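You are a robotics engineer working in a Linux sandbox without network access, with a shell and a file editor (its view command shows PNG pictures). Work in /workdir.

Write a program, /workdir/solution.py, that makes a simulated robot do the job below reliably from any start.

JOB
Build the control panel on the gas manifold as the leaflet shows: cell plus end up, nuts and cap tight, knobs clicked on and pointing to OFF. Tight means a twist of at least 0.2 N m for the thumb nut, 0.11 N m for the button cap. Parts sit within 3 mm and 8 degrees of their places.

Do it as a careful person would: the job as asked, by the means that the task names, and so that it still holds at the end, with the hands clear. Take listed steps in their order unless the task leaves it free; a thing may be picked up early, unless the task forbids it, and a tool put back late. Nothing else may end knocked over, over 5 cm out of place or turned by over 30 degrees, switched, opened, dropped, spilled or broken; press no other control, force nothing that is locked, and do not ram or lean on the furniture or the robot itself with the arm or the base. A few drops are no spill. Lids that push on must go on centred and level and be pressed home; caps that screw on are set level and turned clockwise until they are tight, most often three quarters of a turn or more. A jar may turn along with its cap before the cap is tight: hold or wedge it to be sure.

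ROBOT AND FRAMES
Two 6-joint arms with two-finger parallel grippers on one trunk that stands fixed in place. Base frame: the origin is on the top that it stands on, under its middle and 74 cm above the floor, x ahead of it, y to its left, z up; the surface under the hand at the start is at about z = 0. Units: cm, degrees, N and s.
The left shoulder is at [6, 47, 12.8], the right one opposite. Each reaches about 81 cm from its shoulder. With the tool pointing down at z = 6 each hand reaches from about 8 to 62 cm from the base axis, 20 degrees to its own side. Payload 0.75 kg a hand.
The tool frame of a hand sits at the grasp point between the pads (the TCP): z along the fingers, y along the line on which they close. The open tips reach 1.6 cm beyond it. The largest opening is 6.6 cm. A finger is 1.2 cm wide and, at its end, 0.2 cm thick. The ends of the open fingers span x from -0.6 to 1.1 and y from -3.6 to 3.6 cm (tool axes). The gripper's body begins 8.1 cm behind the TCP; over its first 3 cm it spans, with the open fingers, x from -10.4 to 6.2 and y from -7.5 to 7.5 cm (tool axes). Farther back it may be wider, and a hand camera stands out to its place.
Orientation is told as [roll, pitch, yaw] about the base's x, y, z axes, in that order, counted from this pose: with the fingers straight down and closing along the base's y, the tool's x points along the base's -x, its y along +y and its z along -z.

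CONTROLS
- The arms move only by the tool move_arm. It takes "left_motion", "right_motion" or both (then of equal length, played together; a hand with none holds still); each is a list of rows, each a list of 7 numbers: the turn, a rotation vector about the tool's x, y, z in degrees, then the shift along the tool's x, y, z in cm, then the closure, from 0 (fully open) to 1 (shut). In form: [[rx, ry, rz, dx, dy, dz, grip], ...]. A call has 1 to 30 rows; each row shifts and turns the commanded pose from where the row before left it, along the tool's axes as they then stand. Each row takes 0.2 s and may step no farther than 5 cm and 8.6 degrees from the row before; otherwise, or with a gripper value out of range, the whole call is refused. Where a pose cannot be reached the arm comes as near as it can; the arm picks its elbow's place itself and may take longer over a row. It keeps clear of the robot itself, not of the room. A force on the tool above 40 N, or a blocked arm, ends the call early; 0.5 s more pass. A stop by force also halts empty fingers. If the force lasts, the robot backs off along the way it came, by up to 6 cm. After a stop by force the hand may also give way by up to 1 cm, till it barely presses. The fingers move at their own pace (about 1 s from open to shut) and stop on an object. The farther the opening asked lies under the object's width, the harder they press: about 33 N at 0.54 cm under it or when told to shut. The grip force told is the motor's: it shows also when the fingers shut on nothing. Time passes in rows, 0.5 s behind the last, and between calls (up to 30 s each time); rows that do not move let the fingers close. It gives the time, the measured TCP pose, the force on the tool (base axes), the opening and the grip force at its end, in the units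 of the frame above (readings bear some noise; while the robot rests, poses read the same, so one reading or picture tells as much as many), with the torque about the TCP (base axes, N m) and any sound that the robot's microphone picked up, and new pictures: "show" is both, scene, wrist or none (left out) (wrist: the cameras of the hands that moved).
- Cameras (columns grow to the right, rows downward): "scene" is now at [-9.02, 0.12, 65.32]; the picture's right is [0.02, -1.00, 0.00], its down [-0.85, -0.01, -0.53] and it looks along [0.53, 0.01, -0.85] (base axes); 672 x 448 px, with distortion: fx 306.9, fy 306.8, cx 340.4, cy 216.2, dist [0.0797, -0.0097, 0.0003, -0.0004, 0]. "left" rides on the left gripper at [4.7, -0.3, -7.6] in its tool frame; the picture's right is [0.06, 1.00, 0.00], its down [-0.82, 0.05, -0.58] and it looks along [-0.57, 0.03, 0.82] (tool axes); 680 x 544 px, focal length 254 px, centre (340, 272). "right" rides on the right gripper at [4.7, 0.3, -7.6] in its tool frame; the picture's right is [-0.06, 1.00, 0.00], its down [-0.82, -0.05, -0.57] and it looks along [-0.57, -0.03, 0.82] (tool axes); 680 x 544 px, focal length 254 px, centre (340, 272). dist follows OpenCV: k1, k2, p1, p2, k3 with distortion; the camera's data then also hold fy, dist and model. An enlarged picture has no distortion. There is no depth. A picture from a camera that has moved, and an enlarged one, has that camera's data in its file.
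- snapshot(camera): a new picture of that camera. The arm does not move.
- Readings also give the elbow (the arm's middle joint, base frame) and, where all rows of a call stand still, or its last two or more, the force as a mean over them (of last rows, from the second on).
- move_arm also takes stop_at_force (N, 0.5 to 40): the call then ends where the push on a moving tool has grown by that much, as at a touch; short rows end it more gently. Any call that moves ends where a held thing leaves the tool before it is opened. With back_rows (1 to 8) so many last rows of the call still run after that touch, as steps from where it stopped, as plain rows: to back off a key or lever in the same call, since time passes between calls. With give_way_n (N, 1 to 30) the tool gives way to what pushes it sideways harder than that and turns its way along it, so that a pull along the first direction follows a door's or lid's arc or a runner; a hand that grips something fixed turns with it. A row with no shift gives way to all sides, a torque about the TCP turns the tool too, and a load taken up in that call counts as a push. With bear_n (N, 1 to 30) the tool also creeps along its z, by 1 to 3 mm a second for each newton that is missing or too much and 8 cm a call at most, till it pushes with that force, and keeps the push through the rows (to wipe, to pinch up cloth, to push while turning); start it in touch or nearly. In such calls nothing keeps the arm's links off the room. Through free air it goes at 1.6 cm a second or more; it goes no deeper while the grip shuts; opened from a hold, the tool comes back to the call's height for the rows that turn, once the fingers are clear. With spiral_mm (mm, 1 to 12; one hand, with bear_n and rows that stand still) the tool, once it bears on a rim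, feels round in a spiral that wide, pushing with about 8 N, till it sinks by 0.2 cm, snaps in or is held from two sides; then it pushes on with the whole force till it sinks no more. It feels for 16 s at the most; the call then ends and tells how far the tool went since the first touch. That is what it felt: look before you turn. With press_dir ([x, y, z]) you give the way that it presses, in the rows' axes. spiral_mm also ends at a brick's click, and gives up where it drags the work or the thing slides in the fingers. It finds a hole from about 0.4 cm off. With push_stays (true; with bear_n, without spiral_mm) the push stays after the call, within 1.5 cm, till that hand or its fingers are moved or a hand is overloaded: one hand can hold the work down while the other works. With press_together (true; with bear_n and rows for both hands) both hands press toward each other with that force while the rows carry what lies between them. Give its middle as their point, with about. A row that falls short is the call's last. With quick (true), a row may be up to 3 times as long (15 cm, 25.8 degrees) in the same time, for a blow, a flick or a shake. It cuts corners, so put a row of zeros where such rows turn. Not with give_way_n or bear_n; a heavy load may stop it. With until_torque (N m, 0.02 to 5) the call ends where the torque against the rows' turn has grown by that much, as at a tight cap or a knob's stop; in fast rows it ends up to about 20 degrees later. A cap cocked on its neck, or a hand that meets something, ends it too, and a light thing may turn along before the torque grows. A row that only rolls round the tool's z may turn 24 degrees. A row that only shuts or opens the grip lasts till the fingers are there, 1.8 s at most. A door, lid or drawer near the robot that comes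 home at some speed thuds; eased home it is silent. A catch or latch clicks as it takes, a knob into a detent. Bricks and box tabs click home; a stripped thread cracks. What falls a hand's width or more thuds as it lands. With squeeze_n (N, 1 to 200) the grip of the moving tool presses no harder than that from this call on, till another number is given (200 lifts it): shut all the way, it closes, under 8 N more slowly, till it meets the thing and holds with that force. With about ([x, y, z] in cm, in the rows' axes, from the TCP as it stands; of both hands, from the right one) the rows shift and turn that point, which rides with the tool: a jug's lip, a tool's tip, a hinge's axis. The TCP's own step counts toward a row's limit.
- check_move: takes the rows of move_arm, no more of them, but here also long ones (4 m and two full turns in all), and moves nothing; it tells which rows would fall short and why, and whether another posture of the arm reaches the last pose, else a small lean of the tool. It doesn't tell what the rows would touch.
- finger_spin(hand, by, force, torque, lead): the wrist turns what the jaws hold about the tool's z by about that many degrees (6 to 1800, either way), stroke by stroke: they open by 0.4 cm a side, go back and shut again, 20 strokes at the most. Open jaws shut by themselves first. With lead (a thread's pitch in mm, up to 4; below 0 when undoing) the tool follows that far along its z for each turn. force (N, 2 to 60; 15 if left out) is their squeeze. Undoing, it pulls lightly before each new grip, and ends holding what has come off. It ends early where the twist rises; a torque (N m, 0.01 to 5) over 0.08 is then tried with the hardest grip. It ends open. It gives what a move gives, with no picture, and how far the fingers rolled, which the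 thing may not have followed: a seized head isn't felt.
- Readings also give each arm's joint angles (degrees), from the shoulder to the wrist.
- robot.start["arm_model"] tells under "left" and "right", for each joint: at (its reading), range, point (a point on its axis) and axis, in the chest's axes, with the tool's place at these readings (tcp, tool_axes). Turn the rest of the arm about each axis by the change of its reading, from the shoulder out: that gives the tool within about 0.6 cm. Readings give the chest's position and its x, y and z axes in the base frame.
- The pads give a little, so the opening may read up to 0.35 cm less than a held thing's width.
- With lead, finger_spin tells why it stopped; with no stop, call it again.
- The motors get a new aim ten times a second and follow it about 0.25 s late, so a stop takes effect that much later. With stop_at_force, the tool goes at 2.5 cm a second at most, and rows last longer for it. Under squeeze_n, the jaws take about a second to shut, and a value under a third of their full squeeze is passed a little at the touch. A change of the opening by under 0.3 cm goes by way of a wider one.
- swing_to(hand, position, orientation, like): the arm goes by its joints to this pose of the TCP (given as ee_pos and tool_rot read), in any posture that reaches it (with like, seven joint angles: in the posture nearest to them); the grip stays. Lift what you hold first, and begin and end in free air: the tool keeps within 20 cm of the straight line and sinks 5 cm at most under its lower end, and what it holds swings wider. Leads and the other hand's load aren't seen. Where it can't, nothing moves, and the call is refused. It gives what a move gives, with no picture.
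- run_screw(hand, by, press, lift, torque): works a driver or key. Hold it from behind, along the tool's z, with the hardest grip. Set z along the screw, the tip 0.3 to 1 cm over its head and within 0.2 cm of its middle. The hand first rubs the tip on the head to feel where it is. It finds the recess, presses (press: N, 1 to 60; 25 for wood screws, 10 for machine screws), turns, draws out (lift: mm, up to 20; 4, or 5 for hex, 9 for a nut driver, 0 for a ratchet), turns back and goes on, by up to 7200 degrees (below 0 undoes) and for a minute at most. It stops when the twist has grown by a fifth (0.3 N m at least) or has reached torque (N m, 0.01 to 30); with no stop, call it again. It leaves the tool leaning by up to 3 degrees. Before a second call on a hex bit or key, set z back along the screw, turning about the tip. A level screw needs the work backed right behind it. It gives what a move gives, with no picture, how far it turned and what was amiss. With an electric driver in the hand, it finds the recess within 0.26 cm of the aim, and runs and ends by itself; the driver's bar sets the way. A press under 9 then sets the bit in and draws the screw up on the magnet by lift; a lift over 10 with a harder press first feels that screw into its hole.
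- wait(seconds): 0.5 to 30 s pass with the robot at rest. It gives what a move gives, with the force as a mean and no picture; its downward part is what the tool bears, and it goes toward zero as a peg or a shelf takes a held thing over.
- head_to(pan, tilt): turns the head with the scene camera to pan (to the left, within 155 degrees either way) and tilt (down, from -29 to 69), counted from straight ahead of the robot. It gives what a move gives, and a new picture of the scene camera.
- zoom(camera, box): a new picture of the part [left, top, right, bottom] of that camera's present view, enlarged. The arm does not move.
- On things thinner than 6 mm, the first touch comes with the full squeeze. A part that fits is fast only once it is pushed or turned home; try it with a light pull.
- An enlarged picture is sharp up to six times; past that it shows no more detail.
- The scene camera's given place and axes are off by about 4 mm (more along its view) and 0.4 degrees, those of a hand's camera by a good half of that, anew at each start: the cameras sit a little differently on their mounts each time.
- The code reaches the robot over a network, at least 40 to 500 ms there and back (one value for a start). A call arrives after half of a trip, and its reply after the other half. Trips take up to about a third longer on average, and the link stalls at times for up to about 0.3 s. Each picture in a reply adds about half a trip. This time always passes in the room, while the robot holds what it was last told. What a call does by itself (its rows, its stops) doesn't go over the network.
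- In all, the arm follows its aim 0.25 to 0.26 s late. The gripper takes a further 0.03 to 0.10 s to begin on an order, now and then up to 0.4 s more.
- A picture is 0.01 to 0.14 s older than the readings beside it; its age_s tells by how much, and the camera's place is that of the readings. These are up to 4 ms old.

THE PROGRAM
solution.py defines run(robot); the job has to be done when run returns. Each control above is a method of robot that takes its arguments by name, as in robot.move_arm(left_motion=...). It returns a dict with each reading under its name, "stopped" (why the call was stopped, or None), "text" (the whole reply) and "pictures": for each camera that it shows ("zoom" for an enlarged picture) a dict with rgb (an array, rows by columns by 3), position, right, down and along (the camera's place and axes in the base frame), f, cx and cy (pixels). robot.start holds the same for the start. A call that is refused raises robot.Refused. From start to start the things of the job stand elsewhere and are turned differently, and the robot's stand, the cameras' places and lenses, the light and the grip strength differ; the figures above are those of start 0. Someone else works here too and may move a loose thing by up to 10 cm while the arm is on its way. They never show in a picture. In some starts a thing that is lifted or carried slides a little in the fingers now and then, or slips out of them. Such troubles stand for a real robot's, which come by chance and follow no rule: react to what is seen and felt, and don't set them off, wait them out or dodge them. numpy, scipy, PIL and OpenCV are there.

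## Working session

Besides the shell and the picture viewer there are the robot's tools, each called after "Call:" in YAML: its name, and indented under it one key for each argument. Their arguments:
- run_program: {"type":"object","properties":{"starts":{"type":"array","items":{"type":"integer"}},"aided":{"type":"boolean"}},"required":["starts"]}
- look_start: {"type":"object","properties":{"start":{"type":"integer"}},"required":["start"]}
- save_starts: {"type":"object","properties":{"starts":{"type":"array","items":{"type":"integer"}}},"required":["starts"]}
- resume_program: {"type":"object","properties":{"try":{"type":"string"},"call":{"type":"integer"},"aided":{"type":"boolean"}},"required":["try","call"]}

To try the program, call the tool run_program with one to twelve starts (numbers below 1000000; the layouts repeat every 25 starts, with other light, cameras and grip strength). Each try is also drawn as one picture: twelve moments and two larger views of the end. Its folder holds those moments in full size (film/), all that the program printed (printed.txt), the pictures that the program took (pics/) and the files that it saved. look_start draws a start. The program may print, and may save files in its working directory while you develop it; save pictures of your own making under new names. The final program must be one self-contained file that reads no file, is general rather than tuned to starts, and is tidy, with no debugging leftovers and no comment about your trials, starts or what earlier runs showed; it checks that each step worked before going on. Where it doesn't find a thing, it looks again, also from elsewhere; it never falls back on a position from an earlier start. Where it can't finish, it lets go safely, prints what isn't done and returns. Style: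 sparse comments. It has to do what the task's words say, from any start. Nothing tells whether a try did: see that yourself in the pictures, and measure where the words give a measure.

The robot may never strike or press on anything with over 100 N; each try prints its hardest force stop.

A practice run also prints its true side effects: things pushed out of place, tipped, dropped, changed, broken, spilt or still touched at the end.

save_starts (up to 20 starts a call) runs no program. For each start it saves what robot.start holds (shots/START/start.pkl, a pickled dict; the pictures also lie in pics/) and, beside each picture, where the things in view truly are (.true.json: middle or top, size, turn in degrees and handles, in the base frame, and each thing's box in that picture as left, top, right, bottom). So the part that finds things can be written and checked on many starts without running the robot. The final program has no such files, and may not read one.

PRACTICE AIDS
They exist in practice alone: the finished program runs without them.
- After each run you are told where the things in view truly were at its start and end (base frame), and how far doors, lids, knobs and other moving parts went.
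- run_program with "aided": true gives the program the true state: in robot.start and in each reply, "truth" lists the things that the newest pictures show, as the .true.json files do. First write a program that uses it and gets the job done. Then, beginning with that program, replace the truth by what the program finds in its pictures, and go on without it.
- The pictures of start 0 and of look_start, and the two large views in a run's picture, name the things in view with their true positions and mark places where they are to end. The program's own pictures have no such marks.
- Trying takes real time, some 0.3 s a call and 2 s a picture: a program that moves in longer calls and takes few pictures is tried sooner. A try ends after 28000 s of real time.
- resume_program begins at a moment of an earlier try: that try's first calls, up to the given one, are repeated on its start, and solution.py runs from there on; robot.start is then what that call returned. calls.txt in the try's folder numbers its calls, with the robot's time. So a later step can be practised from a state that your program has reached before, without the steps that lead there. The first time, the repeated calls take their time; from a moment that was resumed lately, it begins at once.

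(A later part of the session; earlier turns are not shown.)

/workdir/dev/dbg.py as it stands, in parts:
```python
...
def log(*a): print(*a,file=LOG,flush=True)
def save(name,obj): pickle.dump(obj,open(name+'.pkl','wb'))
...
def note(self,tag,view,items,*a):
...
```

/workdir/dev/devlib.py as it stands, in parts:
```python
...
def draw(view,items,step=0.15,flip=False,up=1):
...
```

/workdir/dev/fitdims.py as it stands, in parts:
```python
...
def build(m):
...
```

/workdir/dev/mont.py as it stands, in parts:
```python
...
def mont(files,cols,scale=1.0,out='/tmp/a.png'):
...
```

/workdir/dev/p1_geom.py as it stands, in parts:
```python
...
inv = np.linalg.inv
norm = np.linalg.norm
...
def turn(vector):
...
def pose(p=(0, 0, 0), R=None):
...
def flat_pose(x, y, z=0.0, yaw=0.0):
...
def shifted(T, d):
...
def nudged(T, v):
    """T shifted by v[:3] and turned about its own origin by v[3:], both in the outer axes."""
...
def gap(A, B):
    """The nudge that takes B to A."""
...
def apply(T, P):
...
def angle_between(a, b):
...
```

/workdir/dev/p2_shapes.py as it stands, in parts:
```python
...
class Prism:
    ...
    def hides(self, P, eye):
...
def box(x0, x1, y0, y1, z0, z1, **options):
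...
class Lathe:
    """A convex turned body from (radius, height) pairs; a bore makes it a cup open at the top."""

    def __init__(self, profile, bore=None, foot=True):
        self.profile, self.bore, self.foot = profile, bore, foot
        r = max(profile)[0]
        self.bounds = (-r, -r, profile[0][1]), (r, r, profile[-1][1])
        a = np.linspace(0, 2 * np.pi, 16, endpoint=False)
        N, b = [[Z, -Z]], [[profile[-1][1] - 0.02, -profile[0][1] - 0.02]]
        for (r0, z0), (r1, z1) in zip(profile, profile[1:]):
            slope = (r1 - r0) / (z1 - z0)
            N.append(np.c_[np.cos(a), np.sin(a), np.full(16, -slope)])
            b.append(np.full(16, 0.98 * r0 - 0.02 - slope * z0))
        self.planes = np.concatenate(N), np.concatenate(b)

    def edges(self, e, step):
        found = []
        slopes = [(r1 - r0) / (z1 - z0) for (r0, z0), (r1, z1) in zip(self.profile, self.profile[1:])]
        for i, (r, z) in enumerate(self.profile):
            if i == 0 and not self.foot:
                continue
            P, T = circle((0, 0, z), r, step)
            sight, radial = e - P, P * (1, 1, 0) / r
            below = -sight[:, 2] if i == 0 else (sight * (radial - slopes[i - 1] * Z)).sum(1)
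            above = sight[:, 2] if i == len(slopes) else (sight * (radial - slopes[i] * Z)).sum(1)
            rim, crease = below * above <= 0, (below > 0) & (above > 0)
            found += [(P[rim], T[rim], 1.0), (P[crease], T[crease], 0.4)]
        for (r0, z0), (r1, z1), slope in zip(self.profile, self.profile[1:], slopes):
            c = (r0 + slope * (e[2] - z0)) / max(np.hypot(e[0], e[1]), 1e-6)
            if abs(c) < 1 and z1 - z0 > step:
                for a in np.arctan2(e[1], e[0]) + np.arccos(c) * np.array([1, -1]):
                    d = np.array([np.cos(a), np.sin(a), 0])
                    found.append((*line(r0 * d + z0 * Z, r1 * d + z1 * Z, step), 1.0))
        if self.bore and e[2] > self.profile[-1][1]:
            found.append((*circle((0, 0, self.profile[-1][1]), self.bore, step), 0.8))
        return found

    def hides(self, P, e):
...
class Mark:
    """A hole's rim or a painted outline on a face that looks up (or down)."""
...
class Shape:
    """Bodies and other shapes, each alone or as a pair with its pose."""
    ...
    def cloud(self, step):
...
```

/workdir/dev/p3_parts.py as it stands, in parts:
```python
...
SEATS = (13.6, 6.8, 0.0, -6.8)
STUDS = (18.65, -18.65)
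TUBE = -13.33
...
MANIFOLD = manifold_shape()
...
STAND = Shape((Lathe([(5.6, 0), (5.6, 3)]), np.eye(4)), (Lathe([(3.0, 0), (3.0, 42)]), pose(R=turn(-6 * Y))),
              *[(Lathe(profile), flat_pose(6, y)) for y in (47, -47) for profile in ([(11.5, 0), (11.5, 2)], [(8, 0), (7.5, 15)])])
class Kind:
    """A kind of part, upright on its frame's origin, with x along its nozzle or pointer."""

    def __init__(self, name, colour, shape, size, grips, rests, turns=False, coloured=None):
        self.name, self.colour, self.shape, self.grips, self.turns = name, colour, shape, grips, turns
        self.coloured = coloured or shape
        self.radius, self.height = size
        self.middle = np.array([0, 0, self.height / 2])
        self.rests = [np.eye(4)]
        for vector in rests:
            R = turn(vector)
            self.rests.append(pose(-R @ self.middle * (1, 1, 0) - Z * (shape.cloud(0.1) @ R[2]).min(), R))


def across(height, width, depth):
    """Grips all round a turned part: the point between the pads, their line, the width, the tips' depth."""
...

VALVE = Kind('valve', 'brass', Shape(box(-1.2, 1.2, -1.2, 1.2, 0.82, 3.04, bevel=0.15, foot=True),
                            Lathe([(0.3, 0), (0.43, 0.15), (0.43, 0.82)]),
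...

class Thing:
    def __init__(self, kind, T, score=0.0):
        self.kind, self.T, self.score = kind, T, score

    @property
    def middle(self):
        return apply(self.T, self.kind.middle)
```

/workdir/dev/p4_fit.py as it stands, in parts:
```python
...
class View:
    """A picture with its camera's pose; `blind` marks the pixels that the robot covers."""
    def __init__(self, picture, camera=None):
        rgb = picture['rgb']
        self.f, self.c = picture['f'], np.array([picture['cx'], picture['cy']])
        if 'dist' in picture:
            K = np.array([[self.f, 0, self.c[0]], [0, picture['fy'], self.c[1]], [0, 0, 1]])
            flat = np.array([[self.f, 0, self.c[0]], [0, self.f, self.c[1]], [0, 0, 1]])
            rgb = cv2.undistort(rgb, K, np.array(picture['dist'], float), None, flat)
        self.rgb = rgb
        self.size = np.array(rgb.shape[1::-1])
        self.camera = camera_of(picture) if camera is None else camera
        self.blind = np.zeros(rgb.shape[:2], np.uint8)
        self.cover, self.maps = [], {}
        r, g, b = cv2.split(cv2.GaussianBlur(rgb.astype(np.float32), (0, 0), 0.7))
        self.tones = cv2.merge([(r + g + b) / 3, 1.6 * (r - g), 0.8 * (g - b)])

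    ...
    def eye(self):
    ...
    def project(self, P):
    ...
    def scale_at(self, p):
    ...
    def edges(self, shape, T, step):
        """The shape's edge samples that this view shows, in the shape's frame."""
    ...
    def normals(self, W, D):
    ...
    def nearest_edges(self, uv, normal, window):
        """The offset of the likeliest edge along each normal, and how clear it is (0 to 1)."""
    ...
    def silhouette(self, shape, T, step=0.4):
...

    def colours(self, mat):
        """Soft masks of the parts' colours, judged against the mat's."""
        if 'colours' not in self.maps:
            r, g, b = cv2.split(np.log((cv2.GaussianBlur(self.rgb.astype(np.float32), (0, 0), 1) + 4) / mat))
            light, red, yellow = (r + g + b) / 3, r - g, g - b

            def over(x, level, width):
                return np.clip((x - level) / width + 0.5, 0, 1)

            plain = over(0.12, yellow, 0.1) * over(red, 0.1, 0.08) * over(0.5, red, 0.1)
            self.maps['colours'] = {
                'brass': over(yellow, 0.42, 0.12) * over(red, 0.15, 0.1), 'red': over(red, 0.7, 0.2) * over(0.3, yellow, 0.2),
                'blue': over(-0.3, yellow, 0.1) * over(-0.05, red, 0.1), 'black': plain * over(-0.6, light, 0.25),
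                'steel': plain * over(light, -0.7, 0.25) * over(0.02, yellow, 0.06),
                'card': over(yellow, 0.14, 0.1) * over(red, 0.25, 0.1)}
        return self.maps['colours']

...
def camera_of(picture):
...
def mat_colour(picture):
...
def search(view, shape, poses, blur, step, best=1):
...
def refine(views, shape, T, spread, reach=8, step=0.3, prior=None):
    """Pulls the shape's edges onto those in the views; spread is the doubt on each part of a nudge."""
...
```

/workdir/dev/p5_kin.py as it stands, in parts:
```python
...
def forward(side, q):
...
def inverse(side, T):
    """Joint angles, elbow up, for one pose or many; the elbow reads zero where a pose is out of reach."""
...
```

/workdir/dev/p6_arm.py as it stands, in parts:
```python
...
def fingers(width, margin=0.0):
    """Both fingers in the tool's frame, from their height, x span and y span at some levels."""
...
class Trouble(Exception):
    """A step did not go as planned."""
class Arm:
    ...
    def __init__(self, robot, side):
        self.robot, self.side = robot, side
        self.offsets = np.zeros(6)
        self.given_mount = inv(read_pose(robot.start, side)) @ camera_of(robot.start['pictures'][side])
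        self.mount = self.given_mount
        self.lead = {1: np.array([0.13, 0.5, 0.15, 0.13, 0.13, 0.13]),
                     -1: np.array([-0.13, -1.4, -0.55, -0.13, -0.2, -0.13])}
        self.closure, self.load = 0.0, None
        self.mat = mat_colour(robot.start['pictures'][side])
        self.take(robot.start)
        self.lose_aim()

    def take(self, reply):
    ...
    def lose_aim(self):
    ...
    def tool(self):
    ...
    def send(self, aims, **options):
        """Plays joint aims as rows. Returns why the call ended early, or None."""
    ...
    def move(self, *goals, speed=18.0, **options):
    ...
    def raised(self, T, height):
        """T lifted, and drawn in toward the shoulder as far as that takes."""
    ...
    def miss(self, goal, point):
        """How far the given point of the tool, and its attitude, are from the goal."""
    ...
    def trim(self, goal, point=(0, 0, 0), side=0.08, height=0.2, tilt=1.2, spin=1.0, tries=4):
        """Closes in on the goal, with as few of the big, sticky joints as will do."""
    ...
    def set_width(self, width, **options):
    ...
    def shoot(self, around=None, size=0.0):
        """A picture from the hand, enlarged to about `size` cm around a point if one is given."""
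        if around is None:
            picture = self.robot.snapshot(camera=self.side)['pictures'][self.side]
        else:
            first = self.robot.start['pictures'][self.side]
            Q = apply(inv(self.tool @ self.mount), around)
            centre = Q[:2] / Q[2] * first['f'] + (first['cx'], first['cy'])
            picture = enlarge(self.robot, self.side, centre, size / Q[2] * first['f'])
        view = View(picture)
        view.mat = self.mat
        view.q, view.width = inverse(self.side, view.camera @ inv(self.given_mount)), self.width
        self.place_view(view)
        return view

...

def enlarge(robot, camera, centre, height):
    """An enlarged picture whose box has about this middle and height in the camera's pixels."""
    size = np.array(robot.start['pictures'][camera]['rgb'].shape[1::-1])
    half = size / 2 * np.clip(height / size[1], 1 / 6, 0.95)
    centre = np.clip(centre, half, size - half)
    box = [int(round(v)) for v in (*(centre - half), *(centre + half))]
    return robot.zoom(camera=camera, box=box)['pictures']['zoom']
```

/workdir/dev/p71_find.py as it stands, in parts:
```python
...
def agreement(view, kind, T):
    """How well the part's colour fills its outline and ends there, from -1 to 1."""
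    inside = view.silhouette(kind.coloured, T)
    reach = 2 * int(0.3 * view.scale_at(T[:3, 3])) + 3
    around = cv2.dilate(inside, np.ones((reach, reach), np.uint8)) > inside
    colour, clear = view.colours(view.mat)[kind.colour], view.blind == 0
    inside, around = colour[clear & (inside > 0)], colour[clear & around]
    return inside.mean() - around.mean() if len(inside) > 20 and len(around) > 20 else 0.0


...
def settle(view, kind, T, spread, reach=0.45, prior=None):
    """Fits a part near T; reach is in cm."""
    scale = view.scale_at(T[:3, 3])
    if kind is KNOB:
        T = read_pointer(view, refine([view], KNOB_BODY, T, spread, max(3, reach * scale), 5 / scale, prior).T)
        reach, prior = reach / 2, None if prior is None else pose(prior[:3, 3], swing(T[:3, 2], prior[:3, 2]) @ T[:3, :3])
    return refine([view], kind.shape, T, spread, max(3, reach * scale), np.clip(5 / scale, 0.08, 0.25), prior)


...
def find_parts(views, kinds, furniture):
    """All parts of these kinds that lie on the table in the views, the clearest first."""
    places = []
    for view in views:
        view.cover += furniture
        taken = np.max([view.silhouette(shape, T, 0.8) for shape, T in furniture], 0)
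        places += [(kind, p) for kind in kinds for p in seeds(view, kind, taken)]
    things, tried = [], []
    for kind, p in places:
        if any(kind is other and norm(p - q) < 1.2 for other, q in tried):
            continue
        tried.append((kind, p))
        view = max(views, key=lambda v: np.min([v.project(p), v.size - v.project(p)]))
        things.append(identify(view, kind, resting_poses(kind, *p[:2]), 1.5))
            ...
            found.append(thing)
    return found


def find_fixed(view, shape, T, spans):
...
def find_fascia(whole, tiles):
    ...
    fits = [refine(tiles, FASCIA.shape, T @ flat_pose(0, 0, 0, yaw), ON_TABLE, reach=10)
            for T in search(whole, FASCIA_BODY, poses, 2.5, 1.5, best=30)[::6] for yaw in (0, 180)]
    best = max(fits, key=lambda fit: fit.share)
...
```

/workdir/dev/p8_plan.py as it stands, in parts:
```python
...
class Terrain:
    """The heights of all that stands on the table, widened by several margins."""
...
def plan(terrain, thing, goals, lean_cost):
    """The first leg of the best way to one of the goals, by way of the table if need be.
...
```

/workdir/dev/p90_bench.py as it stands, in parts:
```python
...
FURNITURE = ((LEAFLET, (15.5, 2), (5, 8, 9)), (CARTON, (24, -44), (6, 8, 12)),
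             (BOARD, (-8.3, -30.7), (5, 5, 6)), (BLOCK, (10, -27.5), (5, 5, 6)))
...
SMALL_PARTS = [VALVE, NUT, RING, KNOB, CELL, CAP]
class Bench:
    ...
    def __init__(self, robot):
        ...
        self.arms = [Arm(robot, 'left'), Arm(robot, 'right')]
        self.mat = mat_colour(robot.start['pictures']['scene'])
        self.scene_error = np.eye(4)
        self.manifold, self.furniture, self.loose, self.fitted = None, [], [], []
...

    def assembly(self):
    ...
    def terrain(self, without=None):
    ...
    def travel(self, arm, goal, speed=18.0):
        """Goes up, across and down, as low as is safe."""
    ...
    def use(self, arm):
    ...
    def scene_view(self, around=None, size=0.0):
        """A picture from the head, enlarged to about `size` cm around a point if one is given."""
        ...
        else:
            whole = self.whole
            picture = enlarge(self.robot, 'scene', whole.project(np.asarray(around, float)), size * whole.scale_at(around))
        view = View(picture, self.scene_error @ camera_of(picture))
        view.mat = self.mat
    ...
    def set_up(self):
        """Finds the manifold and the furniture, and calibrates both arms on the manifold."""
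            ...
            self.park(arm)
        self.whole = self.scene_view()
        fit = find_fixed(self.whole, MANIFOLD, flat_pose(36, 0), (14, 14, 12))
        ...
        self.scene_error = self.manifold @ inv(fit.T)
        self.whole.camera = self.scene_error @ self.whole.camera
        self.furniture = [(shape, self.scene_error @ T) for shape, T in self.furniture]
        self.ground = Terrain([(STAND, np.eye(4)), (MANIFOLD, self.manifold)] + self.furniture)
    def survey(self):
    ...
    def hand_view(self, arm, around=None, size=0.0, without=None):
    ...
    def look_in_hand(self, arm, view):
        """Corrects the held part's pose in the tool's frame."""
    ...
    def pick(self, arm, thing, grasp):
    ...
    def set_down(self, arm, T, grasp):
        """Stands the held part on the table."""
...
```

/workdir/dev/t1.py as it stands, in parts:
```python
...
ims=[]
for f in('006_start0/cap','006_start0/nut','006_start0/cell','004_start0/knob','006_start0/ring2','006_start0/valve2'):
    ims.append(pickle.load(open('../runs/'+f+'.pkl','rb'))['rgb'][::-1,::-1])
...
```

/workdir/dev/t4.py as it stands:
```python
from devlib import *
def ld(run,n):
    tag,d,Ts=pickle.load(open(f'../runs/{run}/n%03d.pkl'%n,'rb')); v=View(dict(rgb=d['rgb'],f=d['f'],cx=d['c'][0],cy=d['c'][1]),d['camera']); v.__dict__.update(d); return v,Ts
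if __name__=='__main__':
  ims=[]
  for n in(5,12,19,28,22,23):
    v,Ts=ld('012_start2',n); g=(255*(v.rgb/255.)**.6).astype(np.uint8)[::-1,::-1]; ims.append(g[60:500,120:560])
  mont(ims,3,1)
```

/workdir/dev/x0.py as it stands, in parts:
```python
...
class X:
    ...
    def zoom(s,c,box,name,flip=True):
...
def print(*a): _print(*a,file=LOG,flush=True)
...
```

View /tmp/a.png

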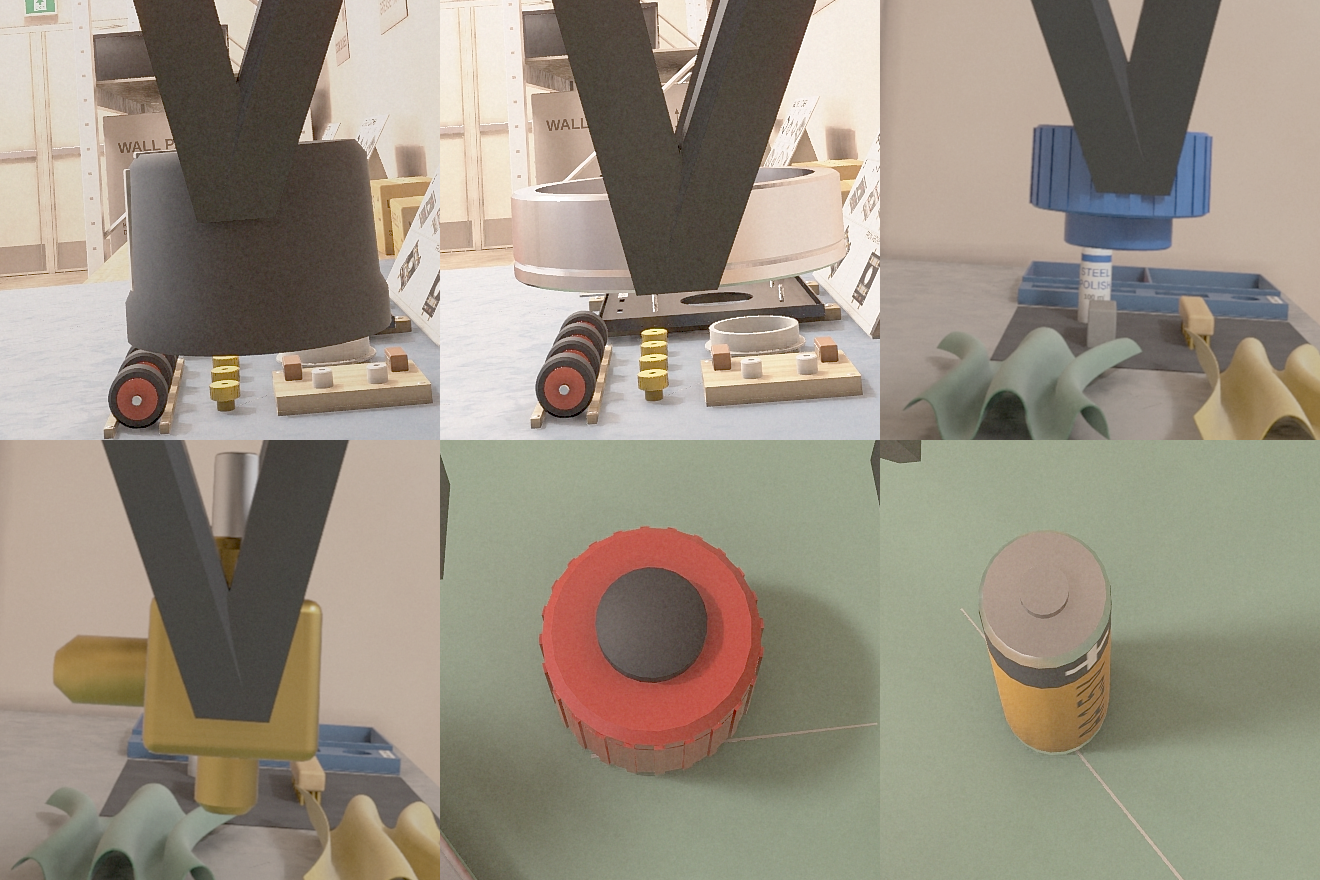

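```bash
cd /workdir/dev; cat > dims.py <<'E'
from t4 import *
from scipy.spatial import cKDTree
def fit_dims(build,m,views,Ts,step,spreads,iters=6,reach=6):
    keys=list(m)
    for it in range(iters):
        sh=build(m); A=np.eye(len(keys))/0.03**2; b=np.zeros(len(keys)); sh2=[build({**m,k:m[k]+.004}) for k in keys]; out=[]
        for i,v in enumerate(views):
            f=refine([v],sh,Ts[i],spreads[i],reach=reach,step=step); T=Ts[i]=f.T; out.append(round(float(f.share),2))
            P,D,w=v.edges(sh,T,step); W=apply(T,P); uv,n=v.normals(W,D@T[:3,:3].T)
            win=max(2,reach-it)
            at,cl=v.nearest_edges(uv,n,win); w=w*cl/(1+(at/(.7*win))**2)**2; J=[]
            for s2 in sh2:
                P2,D2,_=s2.edges(apply(inv(T),v.eye),step); P3,D3,_=s2.edges(apply(inv(T),v.eye),step); d,j=cKDTree(np.c_[P2,D2*.3]).query(np.c_[P,D*.3])
                dP=P2[j]-P; dP-=D*(dP*D).sum(1,keepdims=True); dP[(d>.06)|(norm(dP,axis=1)>.007)]=0
                J.append(((v.project(apply(T,P+dP))-uv)*n).sum(1)/.004)
            J=np.array(J).T; free=np.array(spreads[i])>.05
            Jp=np.array([((v.project(apply(nudged(T,e*1e-3),P))-uv)*n).sum(1)/1e-3 for e in np.eye(6)[free]]).T
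            sw=np.sqrt(w)[:,None]; U,s,_=np.linalg.svd(Jp*sw,full_matrices=False); Q=U[:,s>1e-3*s[0]]; Jr=J*sw; Jr-=Q@(Q.T@Jr); r=at*sw[:,0]; r-=Q@(Q.T@r)
            A+=Jr.T@Jr; b+=Jr.T@r
        d=np.linalg.solve(A,b)
        for k,x in zip(keys,d): m[k]+=x
    print(out); print({k:round(float(x),3) for k,x in m.items()})
    return m
def G(m): return type('G',(),m)
def valve(m):
    g=G(m); a=np.radians(np.linspace(-125,125,11))
    return Shape(box(-1.2,1.2,-1.2,1.2,g.b0,g.b1,bevel=.15,foot=True),Lathe([(g.sr-.13,0),(g.sr,.15),(g.sr,g.b0)]),
      Lathe([(g.cr,g.b1),(g.cr,g.c1-.18),(g.cr-.18,g.c1)]),Lathe([(g.hr,g.c1),(g.hr,g.top)],foot=False),
      (Lathe([(g.nr,1.2),(g.nr,g.n1),(g.n2,g.n3)]),pose((0,0,g.nz),turn(90*Y))))
def ring(m):
    g=G(m); return Shape(Lathe([(2.4,0),(2.4,g.l)],bore=2.3),Lathe([(g.w,g.l),(g.w,g.h)],bore=g.b,foot=False),Mark((0,0,g.fl),g.hr))
def knob(m):
    g=G(m); return Shape(Lathe([(1.8,0),(1.8,g.s),(g.r1,g.s+.2)]),Lathe([(g.r1,g.s+.2),(g.r2,g.h-.12),(g.r2-.12,g.h)],foot=False),Mark((0,0,g.h),outline=[(g.a,-g.w),(g.b,-g.w),(g.b,g.w),(g.a,g.w)]))
def nut(m):
    g=G(m); return Shape(Lathe([(1.3,g.z),(1.3,g.h)]),Lathe([(g.br,0),(g.br,g.z)]),Mark((0,0,g.h),g.hr))
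def cap(m):
    g=G(m); return Shape(Lathe([(1.5,0),(1.5,g.h1),(g.rt,g.h)]),Lathe([(g.br,g.h),(g.br,g.bh)]))
def cell(m):
    g=G(m); return Shape(Lathe([(.71,0),(.71,g.a),(.71,g.b),(.71,g.h)]),Lathe([(g.nr,g.h),(g.nr,g.h+.12)]))
def collect(name):
    out=[]
    for run in('012_start2','012_start13'):
        cur=None
        for l in open(f'../runs/{run}/log.txt'):
            w=l.split()
            if len(w)>3 and w[1][0]=='#':
                if w[2]!='hand': cur=l
                if name in cur:
                    v,Ts=ld(run,int(w[1][1:])); T=Ts[0]
                    if w[2]=='show':
                        v.blind[:]=0; out.append((v,T,'show'))
                    else: out.append((v,T,w[2]))
    return out
ims=[]
def do(name,build,m,old=()):
    data=collect(name); views=[];Ts=[];sp=[]; sh=build(m)
    for v,T,tag in data:
        if tag=='show':
            c=v.camera[:3,:3]; gs=np.array([shifted(T,a*c[:,0]+b*c[:,1]) for a in np.arange(-.8,.8,.04) for b in np.arange(-.8,.8,.04)]); T=search(v,sh,np.r_[[T],gs],8,.1)[0]
        if tag=='hand': v.cover=[(fingers(round(v.width,1),.07),v.tool)]
        if tag=='look' and T[2,2]<0: T=flat_pose(*T[:2,3])
        s=[1,1,1,.01,.01,5] if tag=='look' else [1,1,1,3,3,5]
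        views.append(v); Ts.append(refine([v],sh,T,s,reach=14,step=.06).T); sp.append(s)
    for f,T in old:
        v=View(pickle.load(open('../runs/'+f+'.pkl','rb'))); c=v.camera[:3,:3]; gs=np.array([shifted(T,a*c[:,0]+b*c[:,1]) for a in np.arange(-2,2,.06) for b in np.arange(-2,2,.06)])
        T=search(v,sh,np.r_[[T],gs],10,.15)[0]; views.append(v); sp.append([2,2,2,5,5,5]); Ts.append(refine([v],sh,T,sp[-1],reach=14,step=.06).T); data.append((v,T,'show'))
    m=fit_dims(build,m,views,Ts,.05,sp)
    print('z on table',np.array([T[2,3] for T,d in zip(Ts,data) if d[2]=='look']))
    for tag in('look','show'):
        i=[k for k,d in enumerate(data) if d[2]==tag][-1]; ims.append(draw(views[i],[(build(m),Ts[i])],flip=True,step=.03)[50:500,120:560])
do('valve',valve,dict(b0=.8,b1=3.0,sr=.45,cr=.75,c1=3.85,hr=.33,top=5.2,nr=.5,n1=2.25,n2=.25,n3=2.6,nz=1.95))
do('ring',ring,dict(l=.25,w=2.33,h=1.2,b=2.0,fl=.25,hr=.84))
do('knob',knob,dict(s=.55,r1=1.7,r2=1.63,h=2.6,a=.29,b=1.5,w=.11))
do('nut',nut,dict(z=.5,h=1.7,br=.77,hr=.33))
do('cap',cap,dict(h1=1.9,rt=1.3,h=2.1,br=.72,bh=2.4),[('006_start0/cap',flat_pose(59.2,-36.6))])
do('cell',cell,dict(a=3.7,b=4.65,h=4.92,nr=.24),[('006_start0/cell',flat_pose(52.5,-39.4))])
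mont(ims,4,.76)
E
python3 dims.py
```

```text
[0.8, 0.86, 0.86, 0.51, 0.53, 0.85, 0.84, 0.86, 0.79, 0.81, 0.5, 0.54, 0.8, 0.81]
{'b0': 0.882, 'b1': 3.071, 'sr': 0.451, 'cr': 0.757, 'c1': 3.91, 'hr': 0.354, 'top': 5.22, 'nr': 0.498, 'n1': 2.314, 'n2': 0.273, 'n3': 2.589, 'nz': 1.921}
z on table [-0.45 -0.34 -0.38 -0.39 -0.32 -0.34]
[0.85, 0.88, 0.88, 0.65, 0.73, 0.88, 0.88, 0.83, 0.89, 0.9, 0.63, 0.71, 0.89, 0.89]
{'l': 0.242, 'w': 2.354, 'h': 1.174, 'b': 2.055, 'fl': 0.205, 'hr': 0.835}
z on table [ 0.05  0.03  0.04 -0.14 -0.11 -0.16]
[0.7, 0.69, 0.72, 0.69, 0.76, 0.73, 0.71, 0.7, 0.73, 0.69, 0.62, 0.71, 0.73, 0.72]
{'s': 0.49, 'r1': 1.712, 'r2': 1.635, 'h': 2.472, 'a': 0.269, 'b': 1.531, 'w': 0.141}
z on table [0.86 0.65 0.74 0.78 0.58 0.68]
[0.81, 0.77, 0.79, 0.56, 0.67, 0.76, 0.83, 0.86, 0.74, 0.85, 0.48, 0.73, 0.87, 0.78]
{'z': 0.506, 'h': 1.664, 'br': 0.777, 'hr': 0.335}
z on table [-0.39 -0.26 -0.35 -0.36 -0.13 -0.26]
[0.84, 0.85, 0.69]
{'h1': 1.793, 'rt': 1.358, 'h': 1.922, 'br': 0.751, 'bh': 2.172}
z on table [0.57 0.69]
[0.79, 0.77, 0.78]
{'a': 3.557, 'b': 4.413, 'h': 4.737, 'nr': 0.23}
z on table [-0.11 -0.08]
```

View /tmp/a.png

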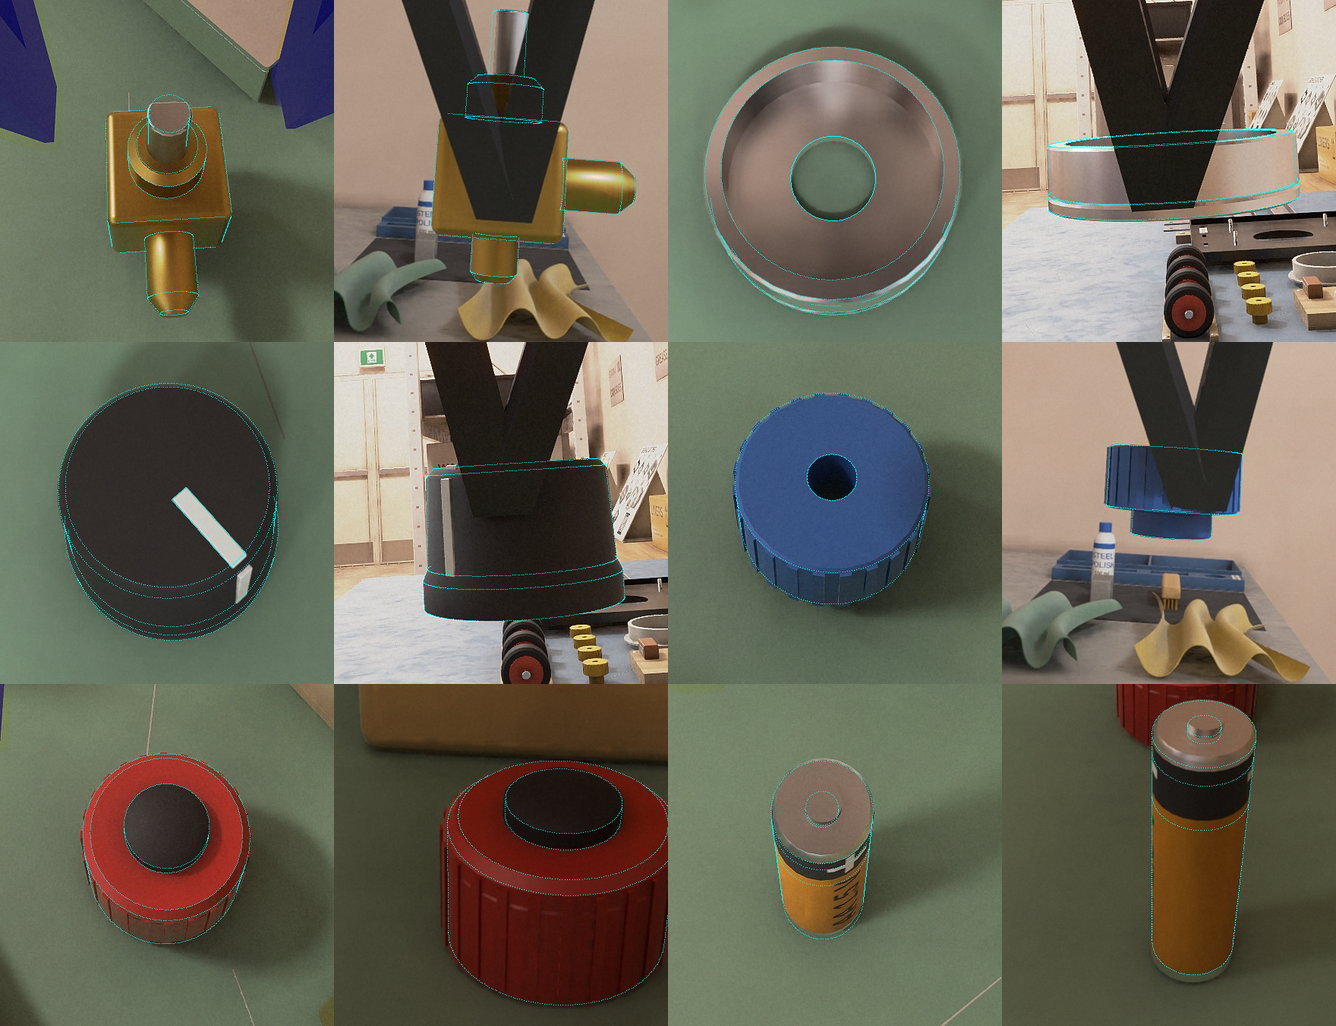

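```bash
cd /workdir/dev; grep -ho '"name": "button cap"[^}]*' ../shots/*/pics/*.true.json | head -2; python3 - <<'E'
s=open('p3_parts.py').read()
i=s.index("VALVE = Kind("); j=s.index("class Thing")
s=s[:i]+'''VALVE_BRASS = Shape(box(-1.185, 1.185, -1.185, 1.185, 0.86, 3.03, bevel=0.15, foot=True),
                    Lathe([(0.32, 0), (0.445, 0.15), (0.445, 0.86)]), Lathe([(0.745, 3.03), (0.745, 3.67), (0.57, 3.85)]),
                    (Lathe([(0.49, 1.2), (0.49, 2.28), (0.27, 2.56)]), pose(1.9 * Z, turn(90 * Y))))
VALVE = Kind('valve', 'brass', VALVE_BRASS, Shape(Lathe([(0.39, 3.85), (0.39, 5.17)], foot=False, flat=-0.2)),
             (2.6, 5.2), [((0, 0, 2.0), Y, 2.4, 0.45), ((0.7, 0, 1.9), X, 3.8, 0.6)],
             [-90 * Y, 90 * X, -90 * X], turns=True)
FASCIA = Kind('fascia', 'steel', Shape(box(-3, 3, -20.4, 20.4, 0, 1.8, foot=True)),
              Shape(Mark((0, TUBE, 1.8), 1.16), *[Mark((0, y, 1.8), 0.82 if y in SEATS else 0.35) for y in SEATS + STUDS]),
              (20.6, 1.8), [((0, y, 1.0), X, 6.0, 0.4) for y in (0, -2, 2, -4, 4)], [], turns=True)
NUT = Kind('thumb nut', 'blue', Shape(Lathe([(1.27, 0.5), (1.27, 1.66)]), Lathe([(0.76, 0), (0.76, 0.5)])),
           Shape(Mark((0, 0, 1.66), 0.327), Mark((0, 0, 0), 0.327, facing=-1)),
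           (1.3, 1.7), across(1.1, 2.6, 0.45), [180 * Y, 90 * Y])
RING = Kind('dial ring', 'steel',
            Shape(Lathe([(2.4, 0), (2.4, 0.24)], bore=2.3, rim=False), Lathe([(2.354, 0.24), (2.354, 1.18)], bore=2.055, foot=False)),
            Shape(Mark((0, 0, 0.2), 0.835), Mark((0, 0, 0), 0.835, facing=-1)),
            (2.4, 1.2), across(0.65, 4.8, 0.3), [180 * Y, 90 * Y])
KNOB = Kind('knob', 'black',
            Shape(Lathe([(1.89, 0), (1.89, 0.51), (1.8, 0.72)], creases=0), Lathe([(1.8, 0.72), (1.717, 2.47), (1.59, 2.6)], foot=False, creases=0)),
            Shape(Mark((0, 0, 2.6), outline=[(0.28, -0.148), (1.6, -0.148), (1.6, 0.148), (0.28, 0.148)])),
            (1.9, 2.6), across(1.8, 3.5, 0.35), [180 * Y, 94 * Y], turns=True)
CELL = Kind('cell', 'brass', Shape(Lathe([(0.72, 0), (0.72, 3.66)])),
            Shape(Lathe([(0.72, 3.66), (0.72, 4.55), (0.72, 4.88)], foot=False), Lathe([(0.235, 4.88), (0.235, 5.02)])),
            (0.72, 5.05), across(4.1, 1.44, 0.2), [90 * Y])
CAP = Kind('button cap', 'red', Shape(Lathe([(1.58, 0), (1.58, 1.9), (1.43, 2.04)])), Shape(Lathe([(0.79, 2.04), (0.79, 2.31)])),
           (1.6, 2.35), across(1.1, 3.15, 0.45), [180 * Y, 90 * Y])


'''+s[j:]
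s=s.replace('''    def __init__(self, name, colour, shape, size, grips, rests, turns=False, coloured=None):
        self.name, self.colour, self.shape, self.grips, self.turns = name, colour, shape, grips, turns
        self.coloured = coloured or shape
''','''    def __init__(self, name, colour, body, trim, size, grips, rests, turns=False):
        self.name, self.colour, self.grips, self.turns = name, colour, grips, turns
        self.body, self.trim, self.shape = body, trim, Shape(body, trim)
''')
s=s.replace("(shape.cloud(0.1) @ R[2])","(self.shape.cloud(0.1) @ R[2])")
open('p3_parts.py','w').write(s)
s=open('p2_shapes.py').read()
s=s.replace('''    def __init__(self, profile, bore=None, foot=True):
        self.profile, self.bore, self.foot = profile, bore, foot
''','''    def __init__(self, profile, bore=None, foot=True, rim=True, creases=0.4, flat=-np.inf):
        self.profile, self.bore, self.foot, self.rim, self.creases, self.flat = profile, bore, foot, rim, creases, flat
''')
s=s.replace("(P[crease], T[crease], 0.4)]","(P[crease], T[crease], self.creases)]")
s=s.replace("if self.bore and e[2] > self.profile[-1][1]:\n            found","if self.bore and self.rim and e[2] > self.profile[-1][1]:\n            found")
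s=s.replace("        return found\n\n    def hides(self, P, e):","        return [(P[P[:, 0] > self.flat], T[P[:, 0] > self.flat], w) for P, T, w in found if w]\n\n    def hides(self, P, e):")
open('p2_shapes.py','w').write(s)
s=open('p71_find.py').read()
s=s.replace("KNOB_BODY","KNOB.body").replace("FASCIA_BODY","FASCIA.body")
s=s.replace("view.silhouette(kind.coloured, T)","view.silhouette(kind.body, T)")
s=s.replace("view.colours(view.mat)[kind.colour], view.blind == 0","view.colours()[kind.colour], (view.blind | view.silhouette(kind.trim, T)) == 0").replace("view.colours(view.mat)","view.colours()")
open('p71_find.py','w').write(s)
s=open('p4_fit.py').read()
s=s.replace("def colours(self, mat):","def colours(self):")
s=s.replace("""+ 4) / mat))
            light, red, yellow = (r + g + b) / 3, r - g, g - b
""","""+ 4) / self.mat))
            light, red, yellow = (r + g + b) / 3, r - g, g - b
            green = (np.abs(red) < 0.05) & (np.abs(yellow) < 0.06) & (light > -0.9)
            if green.mean() > 0.03:
                light -= np.percentile(light[green], 60)
""")
s=s.replace("        self.cover, self.maps = [], {}\n","        self.cover, self.maps, self.mat = [], {}, None\n")
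open('p4_fit.py','w').write(s)
s=open('p6_arm.py').read()
s=s.replace("""        self.mat = mat_colour(robot.start['pictures'][side])
""","""        self.first = robot.start['pictures'][side]
        self.mat = mat_colour(self.first)
""")
s=s.replace("""            first = self.robot.start['pictures'][self.side]
            Q = apply(inv(self.tool @ self.mount), around)
            centre = Q[:2] / Q[2] * first['f'] + (first['cx'], first['cy'])
            picture = enlarge(self.robot, self.side, centre, size / Q[2] * first['f'])
""","""            picture = enlarge(self.robot, self.side, self.first, apply(inv(self.tool @ self.mount), around), size)
""")
i=s.index("def enlarge")
s=s[:i]+'''def enlarge(robot, camera, lens, point, height):
    """An enlarged picture about `height` cm high around a point given in the camera's frame."""
    size = np.array(lens['rgb'].shape[1::-1])
    half = size / 2 * np.clip(height / point[2] * lens['f'] / size[1], 1 / 6, 0.95)
    centre = np.clip(point[:2] / point[2] * lens['f'] + (lens['cx'], lens['cy']), half, size - half)
    corners = [int(round(v)) for v in (*(centre - half), *(centre + half))]
    return robot.zoom(camera=camera, box=corners)['pictures']['zoom']


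'''
open('p6_arm.py','w').write(s)
s=open('p90_bench.py').read()
s=s.replace("""            whole = self.whole
            picture = enlarge(self.robot, 'scene', whole.project(np.asarray(around, float)), size * whole.scale_at(around))
""","""            picture = enlarge(self.robot, 'scene', self.first, apply(inv(camera_of(self.first)), around), size)
""")
s=s.replace("        self.mat = mat_colour(robot.start['pictures']['scene'])\n","        self.first = robot.start['pictures']['scene']\n        self.mat = mat_colour(self.first)\n")
s=s.replace("self.whole = self.scene_view()","whole = self.scene_view()").replace("        self.whole.camera = self.scene_error @ self.whole.camera\n","").replace("self.whole","whole")
s=s.rstrip()+'''

    def sight_site(self, arm, site, guess):
        """Where a place on the manifold lies, as the hand's camera sees it."""
        view = self.hand_view(arm, guess[:3, 3], 19)
        if arm.load:
            view.cover.append((arm.load.kind.shape, view.tool @ arm.load.T))
        shape = Shape((self.assembly(), inv(site)))
        fit = refine([view], shape, guess, [0.3, 0.3, 0.3, 0.4, 0.4, 0.5], reach=9, step=0.2)
        self.note('site', view, [(shape, fit.T)], round(fit.share, 2), gap(fit.T, self.manifold @ site))
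        if fit.share < 0.5:
            raise Trouble('the manifold does not look as it should')
        return fit.T

    def line_up(self, arm, site, height):
        """Brings the held part to `height` over its place, and gives the place as last seen."""
        load, seen = arm.load, self.manifold @ site
        self.travel(arm, arm.raised(seen @ inv(load.T), height + 1.8), speed=14)
        seen = self.sight_site(arm, site, seen)
        self.look_in_hand(arm, arm.shoot(apply(arm.tool, load.middle), 8))
        arm.move(shifted(seen @ inv(load.T), height * Z), speed=3)
        seen = self.sight_site(arm, site, seen)
        goal = shifted(seen @ inv(load.T), height * Z)
        self.note('miss', None, None, arm.miss(goal, load.T[:3, 3]))
        arm.trim(goal, load.T[:3, 3], side=0.06, height=0.25)
        self.note('trimmed', None, None, arm.miss(goal, load.T[:3, 3]))
        return seen


'''
open('p90_bench.py','w').write(s)
E
cat >> dbg.py <<'E'
KINDS=SMALL_PARTS+[FASCIA]
class Spy:
    def __init__(s,r): s.r=r; s.n=0; s.start=r.start; s.Refused=r.Refused; s.talk=False
    def __getattr__(s,k):
        f=getattr(s.r,k)
        def g(**a):
            s.n+=1; rep=f(**a)
            if s.talk or rep.get('stopped') or rep.get('sound') or k=='finger_spin' or 'bear_n' in a:
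                log('       call',s.n,k,{x:y for x,y in a.items() if 'motion' not in x},{x:y for x,y in rep.items() if y is not None and x not in('text','pictures','t','truth') and not x.startswith(('left_','right_','chest','head'))})
            return rep
        return g
def checkpoint(B,name):
    th=lambda t:t and (KINDS.index(t.kind),t.T,t.score)
    save('ck_'+name,dict(n=B.robot.n,start=START[0],arms=[{k:(th(v) if k=='load' else v) for k,v in a.__dict__.items() if k not in('robot','reply')} for a in B.arms],err=B.scene_error,M=B.manifold,furn=[T for s,T in B.furniture],loose=[th(t) for t in B.loose],fitted=[th(t) for t in B.fitted]))
    log('CHECKPOINT',name,'call',B.robot.n)
START=[None]
def begin(robot,cls,src=None):
    spy=Spy(robot)
    if src is None:
        START[0]=dict(robot.start); return cls(spy)
    c=pickle.load(open('/workdir/runs/'+src+'.pkl','rb')); START[0]=spy.start=c['start']; spy.n=c['n']; B=cls(spy); th=lambda t:t and Thing(KINDS[t[0]],t[1],t[2])
    for a,d in zip(B.arms,c['arms']): a.__dict__.update(d); a.load=th(d['load']); a.take(robot.start)
    B.scene_error,B.manifold=c['err'],c['M']; B.furniture=[(f[0],T) for f,T in zip(FURNITURE,c['furn'])]; B.loose=[th(t) for t in c['loose']]; B.fitted=[th(t) for t in c['fitted']]
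    B.ground=Terrain([(STAND,np.eye(4)),(MANIFOLD,B.manifold)]+B.furniture); return B
E
cat > e1.py <<'E'
def rel(arm,seen): return gap(arm.tool@arm.load.T,seen)
def bear(arm,n=1,**o):
    down=arm.tool[:3,:3].T@-Z
    arm.take(arm.robot.move_arm(**{arm.side+'_motion':[[0,0,0,0,0,0,arm.closure]]*n},press_dir=down.tolist(),**o)); arm.lose_aim()
def run(robot):
    B=begin(robot,Bench); B.set_up(); B.survey(); checkpoint(B,'set')
    log([(t.kind.name[-4:],round(float(t.score),1),round(t.T[2,2])) for t in B.loose])
    sites=[flat_pose(0,y,2.1) for y in SEATS]
    for k in range(8):
      if not sites: break
      try:
        goals=[B.manifold@s for s in sites]
        ths=[t for t in B.loose if t.kind is VALVE]; th=ths[-1]
        h,g,T,fin=plan(B.terrain(th),th,goals,1.5); arm=B.use(B.arms[h]); log('PLAN',h,th.middle,T[:3,3],fin,'lean',angle_between((T@g.T)[:3,2],-Z))
        B.pick(arm,th,g)
        if not fin: B.set_down(arm,T,g); continue
        site=sites.pop([x is T for x in goals].index(True))
        seen=B.line_up(arm,site,1.55)
        if len(sites)%2:
            for i in range(9):
                arm.send([inverse(arm.side,shifted(forward(arm.side,arm.aim),-.3*Z*(2 if i==0 else 1)))]*3); log('   step',rel(arm,seen),arm.force)
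                if arm.force[2]>12: break
            if rel(arm,seen)[2]>.3: bear(arm,2,bear_n=10,spiral_mm=4); log('   spiral',rel(arm,seen),arm.force)
        else:
            bear(arm,2,bear_n=10,spiral_mm=4); log('   spiral',rel(arm,seen),arm.force)
        seen=B.sight_site(arm,site,seen); B.look_in_hand(arm,arm.shoot(apply(arm.tool,arm.load.middle),8)); log('   seated',rel(arm,seen),'tool',arm.tool[:3,:3].T@rel(arm,seen)[:3])
        arm.set_width(g.opening); arm.load=None; arm.move(arm.raised(arm.tool,5),speed=6,free=False)
        B.fitted.append(Thing(VALVE,site)); B.sight_site(arm,site,seen)
      except Trouble as e:
        log('TROUBLE',e); log(traceback.format_exc()[-400:]); break
    checkpoint(B,'valves')
E
./mk.sh dbg.py e1.py
```

```text
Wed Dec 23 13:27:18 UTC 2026
```

Call:
run_program:
  starts: [0,13]

```text
start 0: the program ran to its end; ended at 347 s after 172 calls; force stops 0; side effects: none; picture: runs/013_start0/film.png
truly, at the start (base frame, cm): panel fascia middle [14.6, -3.3, 0.9], turned -97.0 degrees; gas valve middle [29.7, -10.2, 2.6], turned 29.0 degrees; dial ring middle [48.1, -1.5, 0.6], turned -49.0 degrees; gas valve middle [45.7, -28.6, 2.6], turned -113.0 degrees; dial ring middle [28.7, 38.8, 0.6], turned 140.0 degrees; gas valve middle [48.4, -10.0, 2.6], turned -171.0 degrees; dial ring middle [59.1, 33.2, 0.6], turned -121.0 degrees; gas valve middle [42.1, -38.2, 2.6], turned -78.0 degrees; dial ring middle [17.1, 22.0, 0.6], turned 159.0 degrees; igniter cell middle [52.5, -39.4, 2.5], turned 121.0 degrees; valve knob middle [48.1, 19.9, 1.3], turned -12.0 degrees; valve knob middle [45.3, 45.2, 1.3], turned -44.0 degrees; valve knob middle [46.7, 33.0, 1.3], turned 67.0 degrees; valve knob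 middle [35.0, 26.2, 1.3], turned -170.0 degrees; thumb nut middle [48.4, -16.6, 0.9], turned 50.0 degrees; thumb nut middle [30.5, -44.3, 0.9], turned -135.0 degrees
truly, at the end (base frame, cm): panel fascia middle [14.6, -3.3, 0.9], turned -97.0 degrees; gas valve middle [40.9, -6.9, 4.7], turned -90.0 degrees; dial ring middle [48.1, -1.5, 0.6], turned -49.0 degrees; gas valve middle [40.9, 6.8, 4.7], turned -90.0 degrees; dial ring middle [28.7, 38.8, 0.6], turned 140.0 degrees; gas valve middle [40.9, 0.0, 4.7], turned -89.0 degrees; dial ring middle [59.1, 33.2, 0.6], turned -121.0 degrees; gas valve middle [40.9, 13.5, 4.7], turned -90.0 degrees; dial ring middle [17.1, 22.0, 0.6], turned 159.0 degrees; igniter cell middle [52.5, -39.4, 2.5], turned 121.0 degrees; valve knob middle [48.1, 19.9, 1.3], turned -12.0 degrees; valve knob middle [45.3, 45.2, 1.3], turned -44.0 degrees; valve knob middle [46.7, 33.0, 1.3], turned 67.0 degrees; valve knob middle [35.0, 26.2, 1.3], turned -170.0 degrees; thumb nut middle [48.4, -16.6, 0.9], turned 50.0 degrees; thumb nut middle [30.5, -44.3, 0.9], turned -135.0 degrees

start 13: the program ran to its end; ended at 328 s after 170 calls; force stops 0; side effects: none; picture: runs/013_start13/film.png
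truly, at the start (base frame, cm): panel fascia middle [27.1, -4.5, 0.9], turned -90.0 degrees; gas valve middle [55.4, -48.0, 2.6], turned -127.0 degrees; dial ring middle [15.5, 13.9, 0.6], turned -100.0 degrees; gas valve middle [44.8, -39.2, 2.6], turned -112.0 degrees; dial ring middle [26.6, 32.2, 0.6], turned 158.0 degrees; gas valve middle [34.3, -3.2, 2.6], turned 140.0 degrees; dial ring middle [48.8, 12.0, 0.6], turned 161.0 degrees; gas valve middle [20.1, -25.9, 2.6], turned 141.0 degrees; dial ring middle [53.4, 34.2, 0.6], turned 157.0 degrees; igniter cell middle [49.8, -23.7, 2.5], turned 61.0 degrees; valve knob middle [43.2, 27.1, 1.3], turned 3.0 degrees; valve knob middle [32.9, 23.7, 1.3], turned 96.0 degrees; valve knob middle [53.9, 20.2, 1.3], turned -106.0 degrees; valve knob middle [52.9, 43.2, 1.3], turned -75.0 degrees; thumb nut middle [48.5, -15.9, 0.9], turned -156.0 degrees; thumb nut middle [59.4, -33.5, 0.9], turned -158.0 degrees
truly, at the end (base frame, cm): panel fascia middle [27.1, -4.5, 0.9], turned -90.0 degrees; gas valve middle [40.8, 8.6, 4.7], turned -90.0 degrees; dial ring middle [15.5, 13.9, 0.6], turned -100.0 degrees; gas valve middle [41.0, 1.8, 4.7], turned -90.0 degrees; dial ring middle [26.6, 32.2, 0.6], turned 158.0 degrees; gas valve middle [41.0, -5.0, 4.7], turned -90.0 degrees; dial ring middle [48.8, 12.0, 0.6], turned 161.0 degrees; gas valve middle [40.8, -11.8, 4.7], turned -91.0 degrees; dial ring middle [53.4, 34.2, 0.6], turned 157.0 degrees; igniter cell middle [49.8, -23.7, 2.5], turned 61.0 degrees; valve knob middle [43.2, 27.1, 1.3], turned 3.0 degrees; valve knob middle [32.9, 23.7, 1.3], turned 96.0 degrees; valve knob middle [53.9, 20.2, 1.3], turned -106.0 degrees; valve knob middle [52.9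, 43.2, 1.3], turned -75.0 degrees; thumb nut middle [48.5, -15.9, 0.9], turned -156.0 degrees; thumb nut middle [59.4, -33.5, 0.9], turned -158.0 degrees
```

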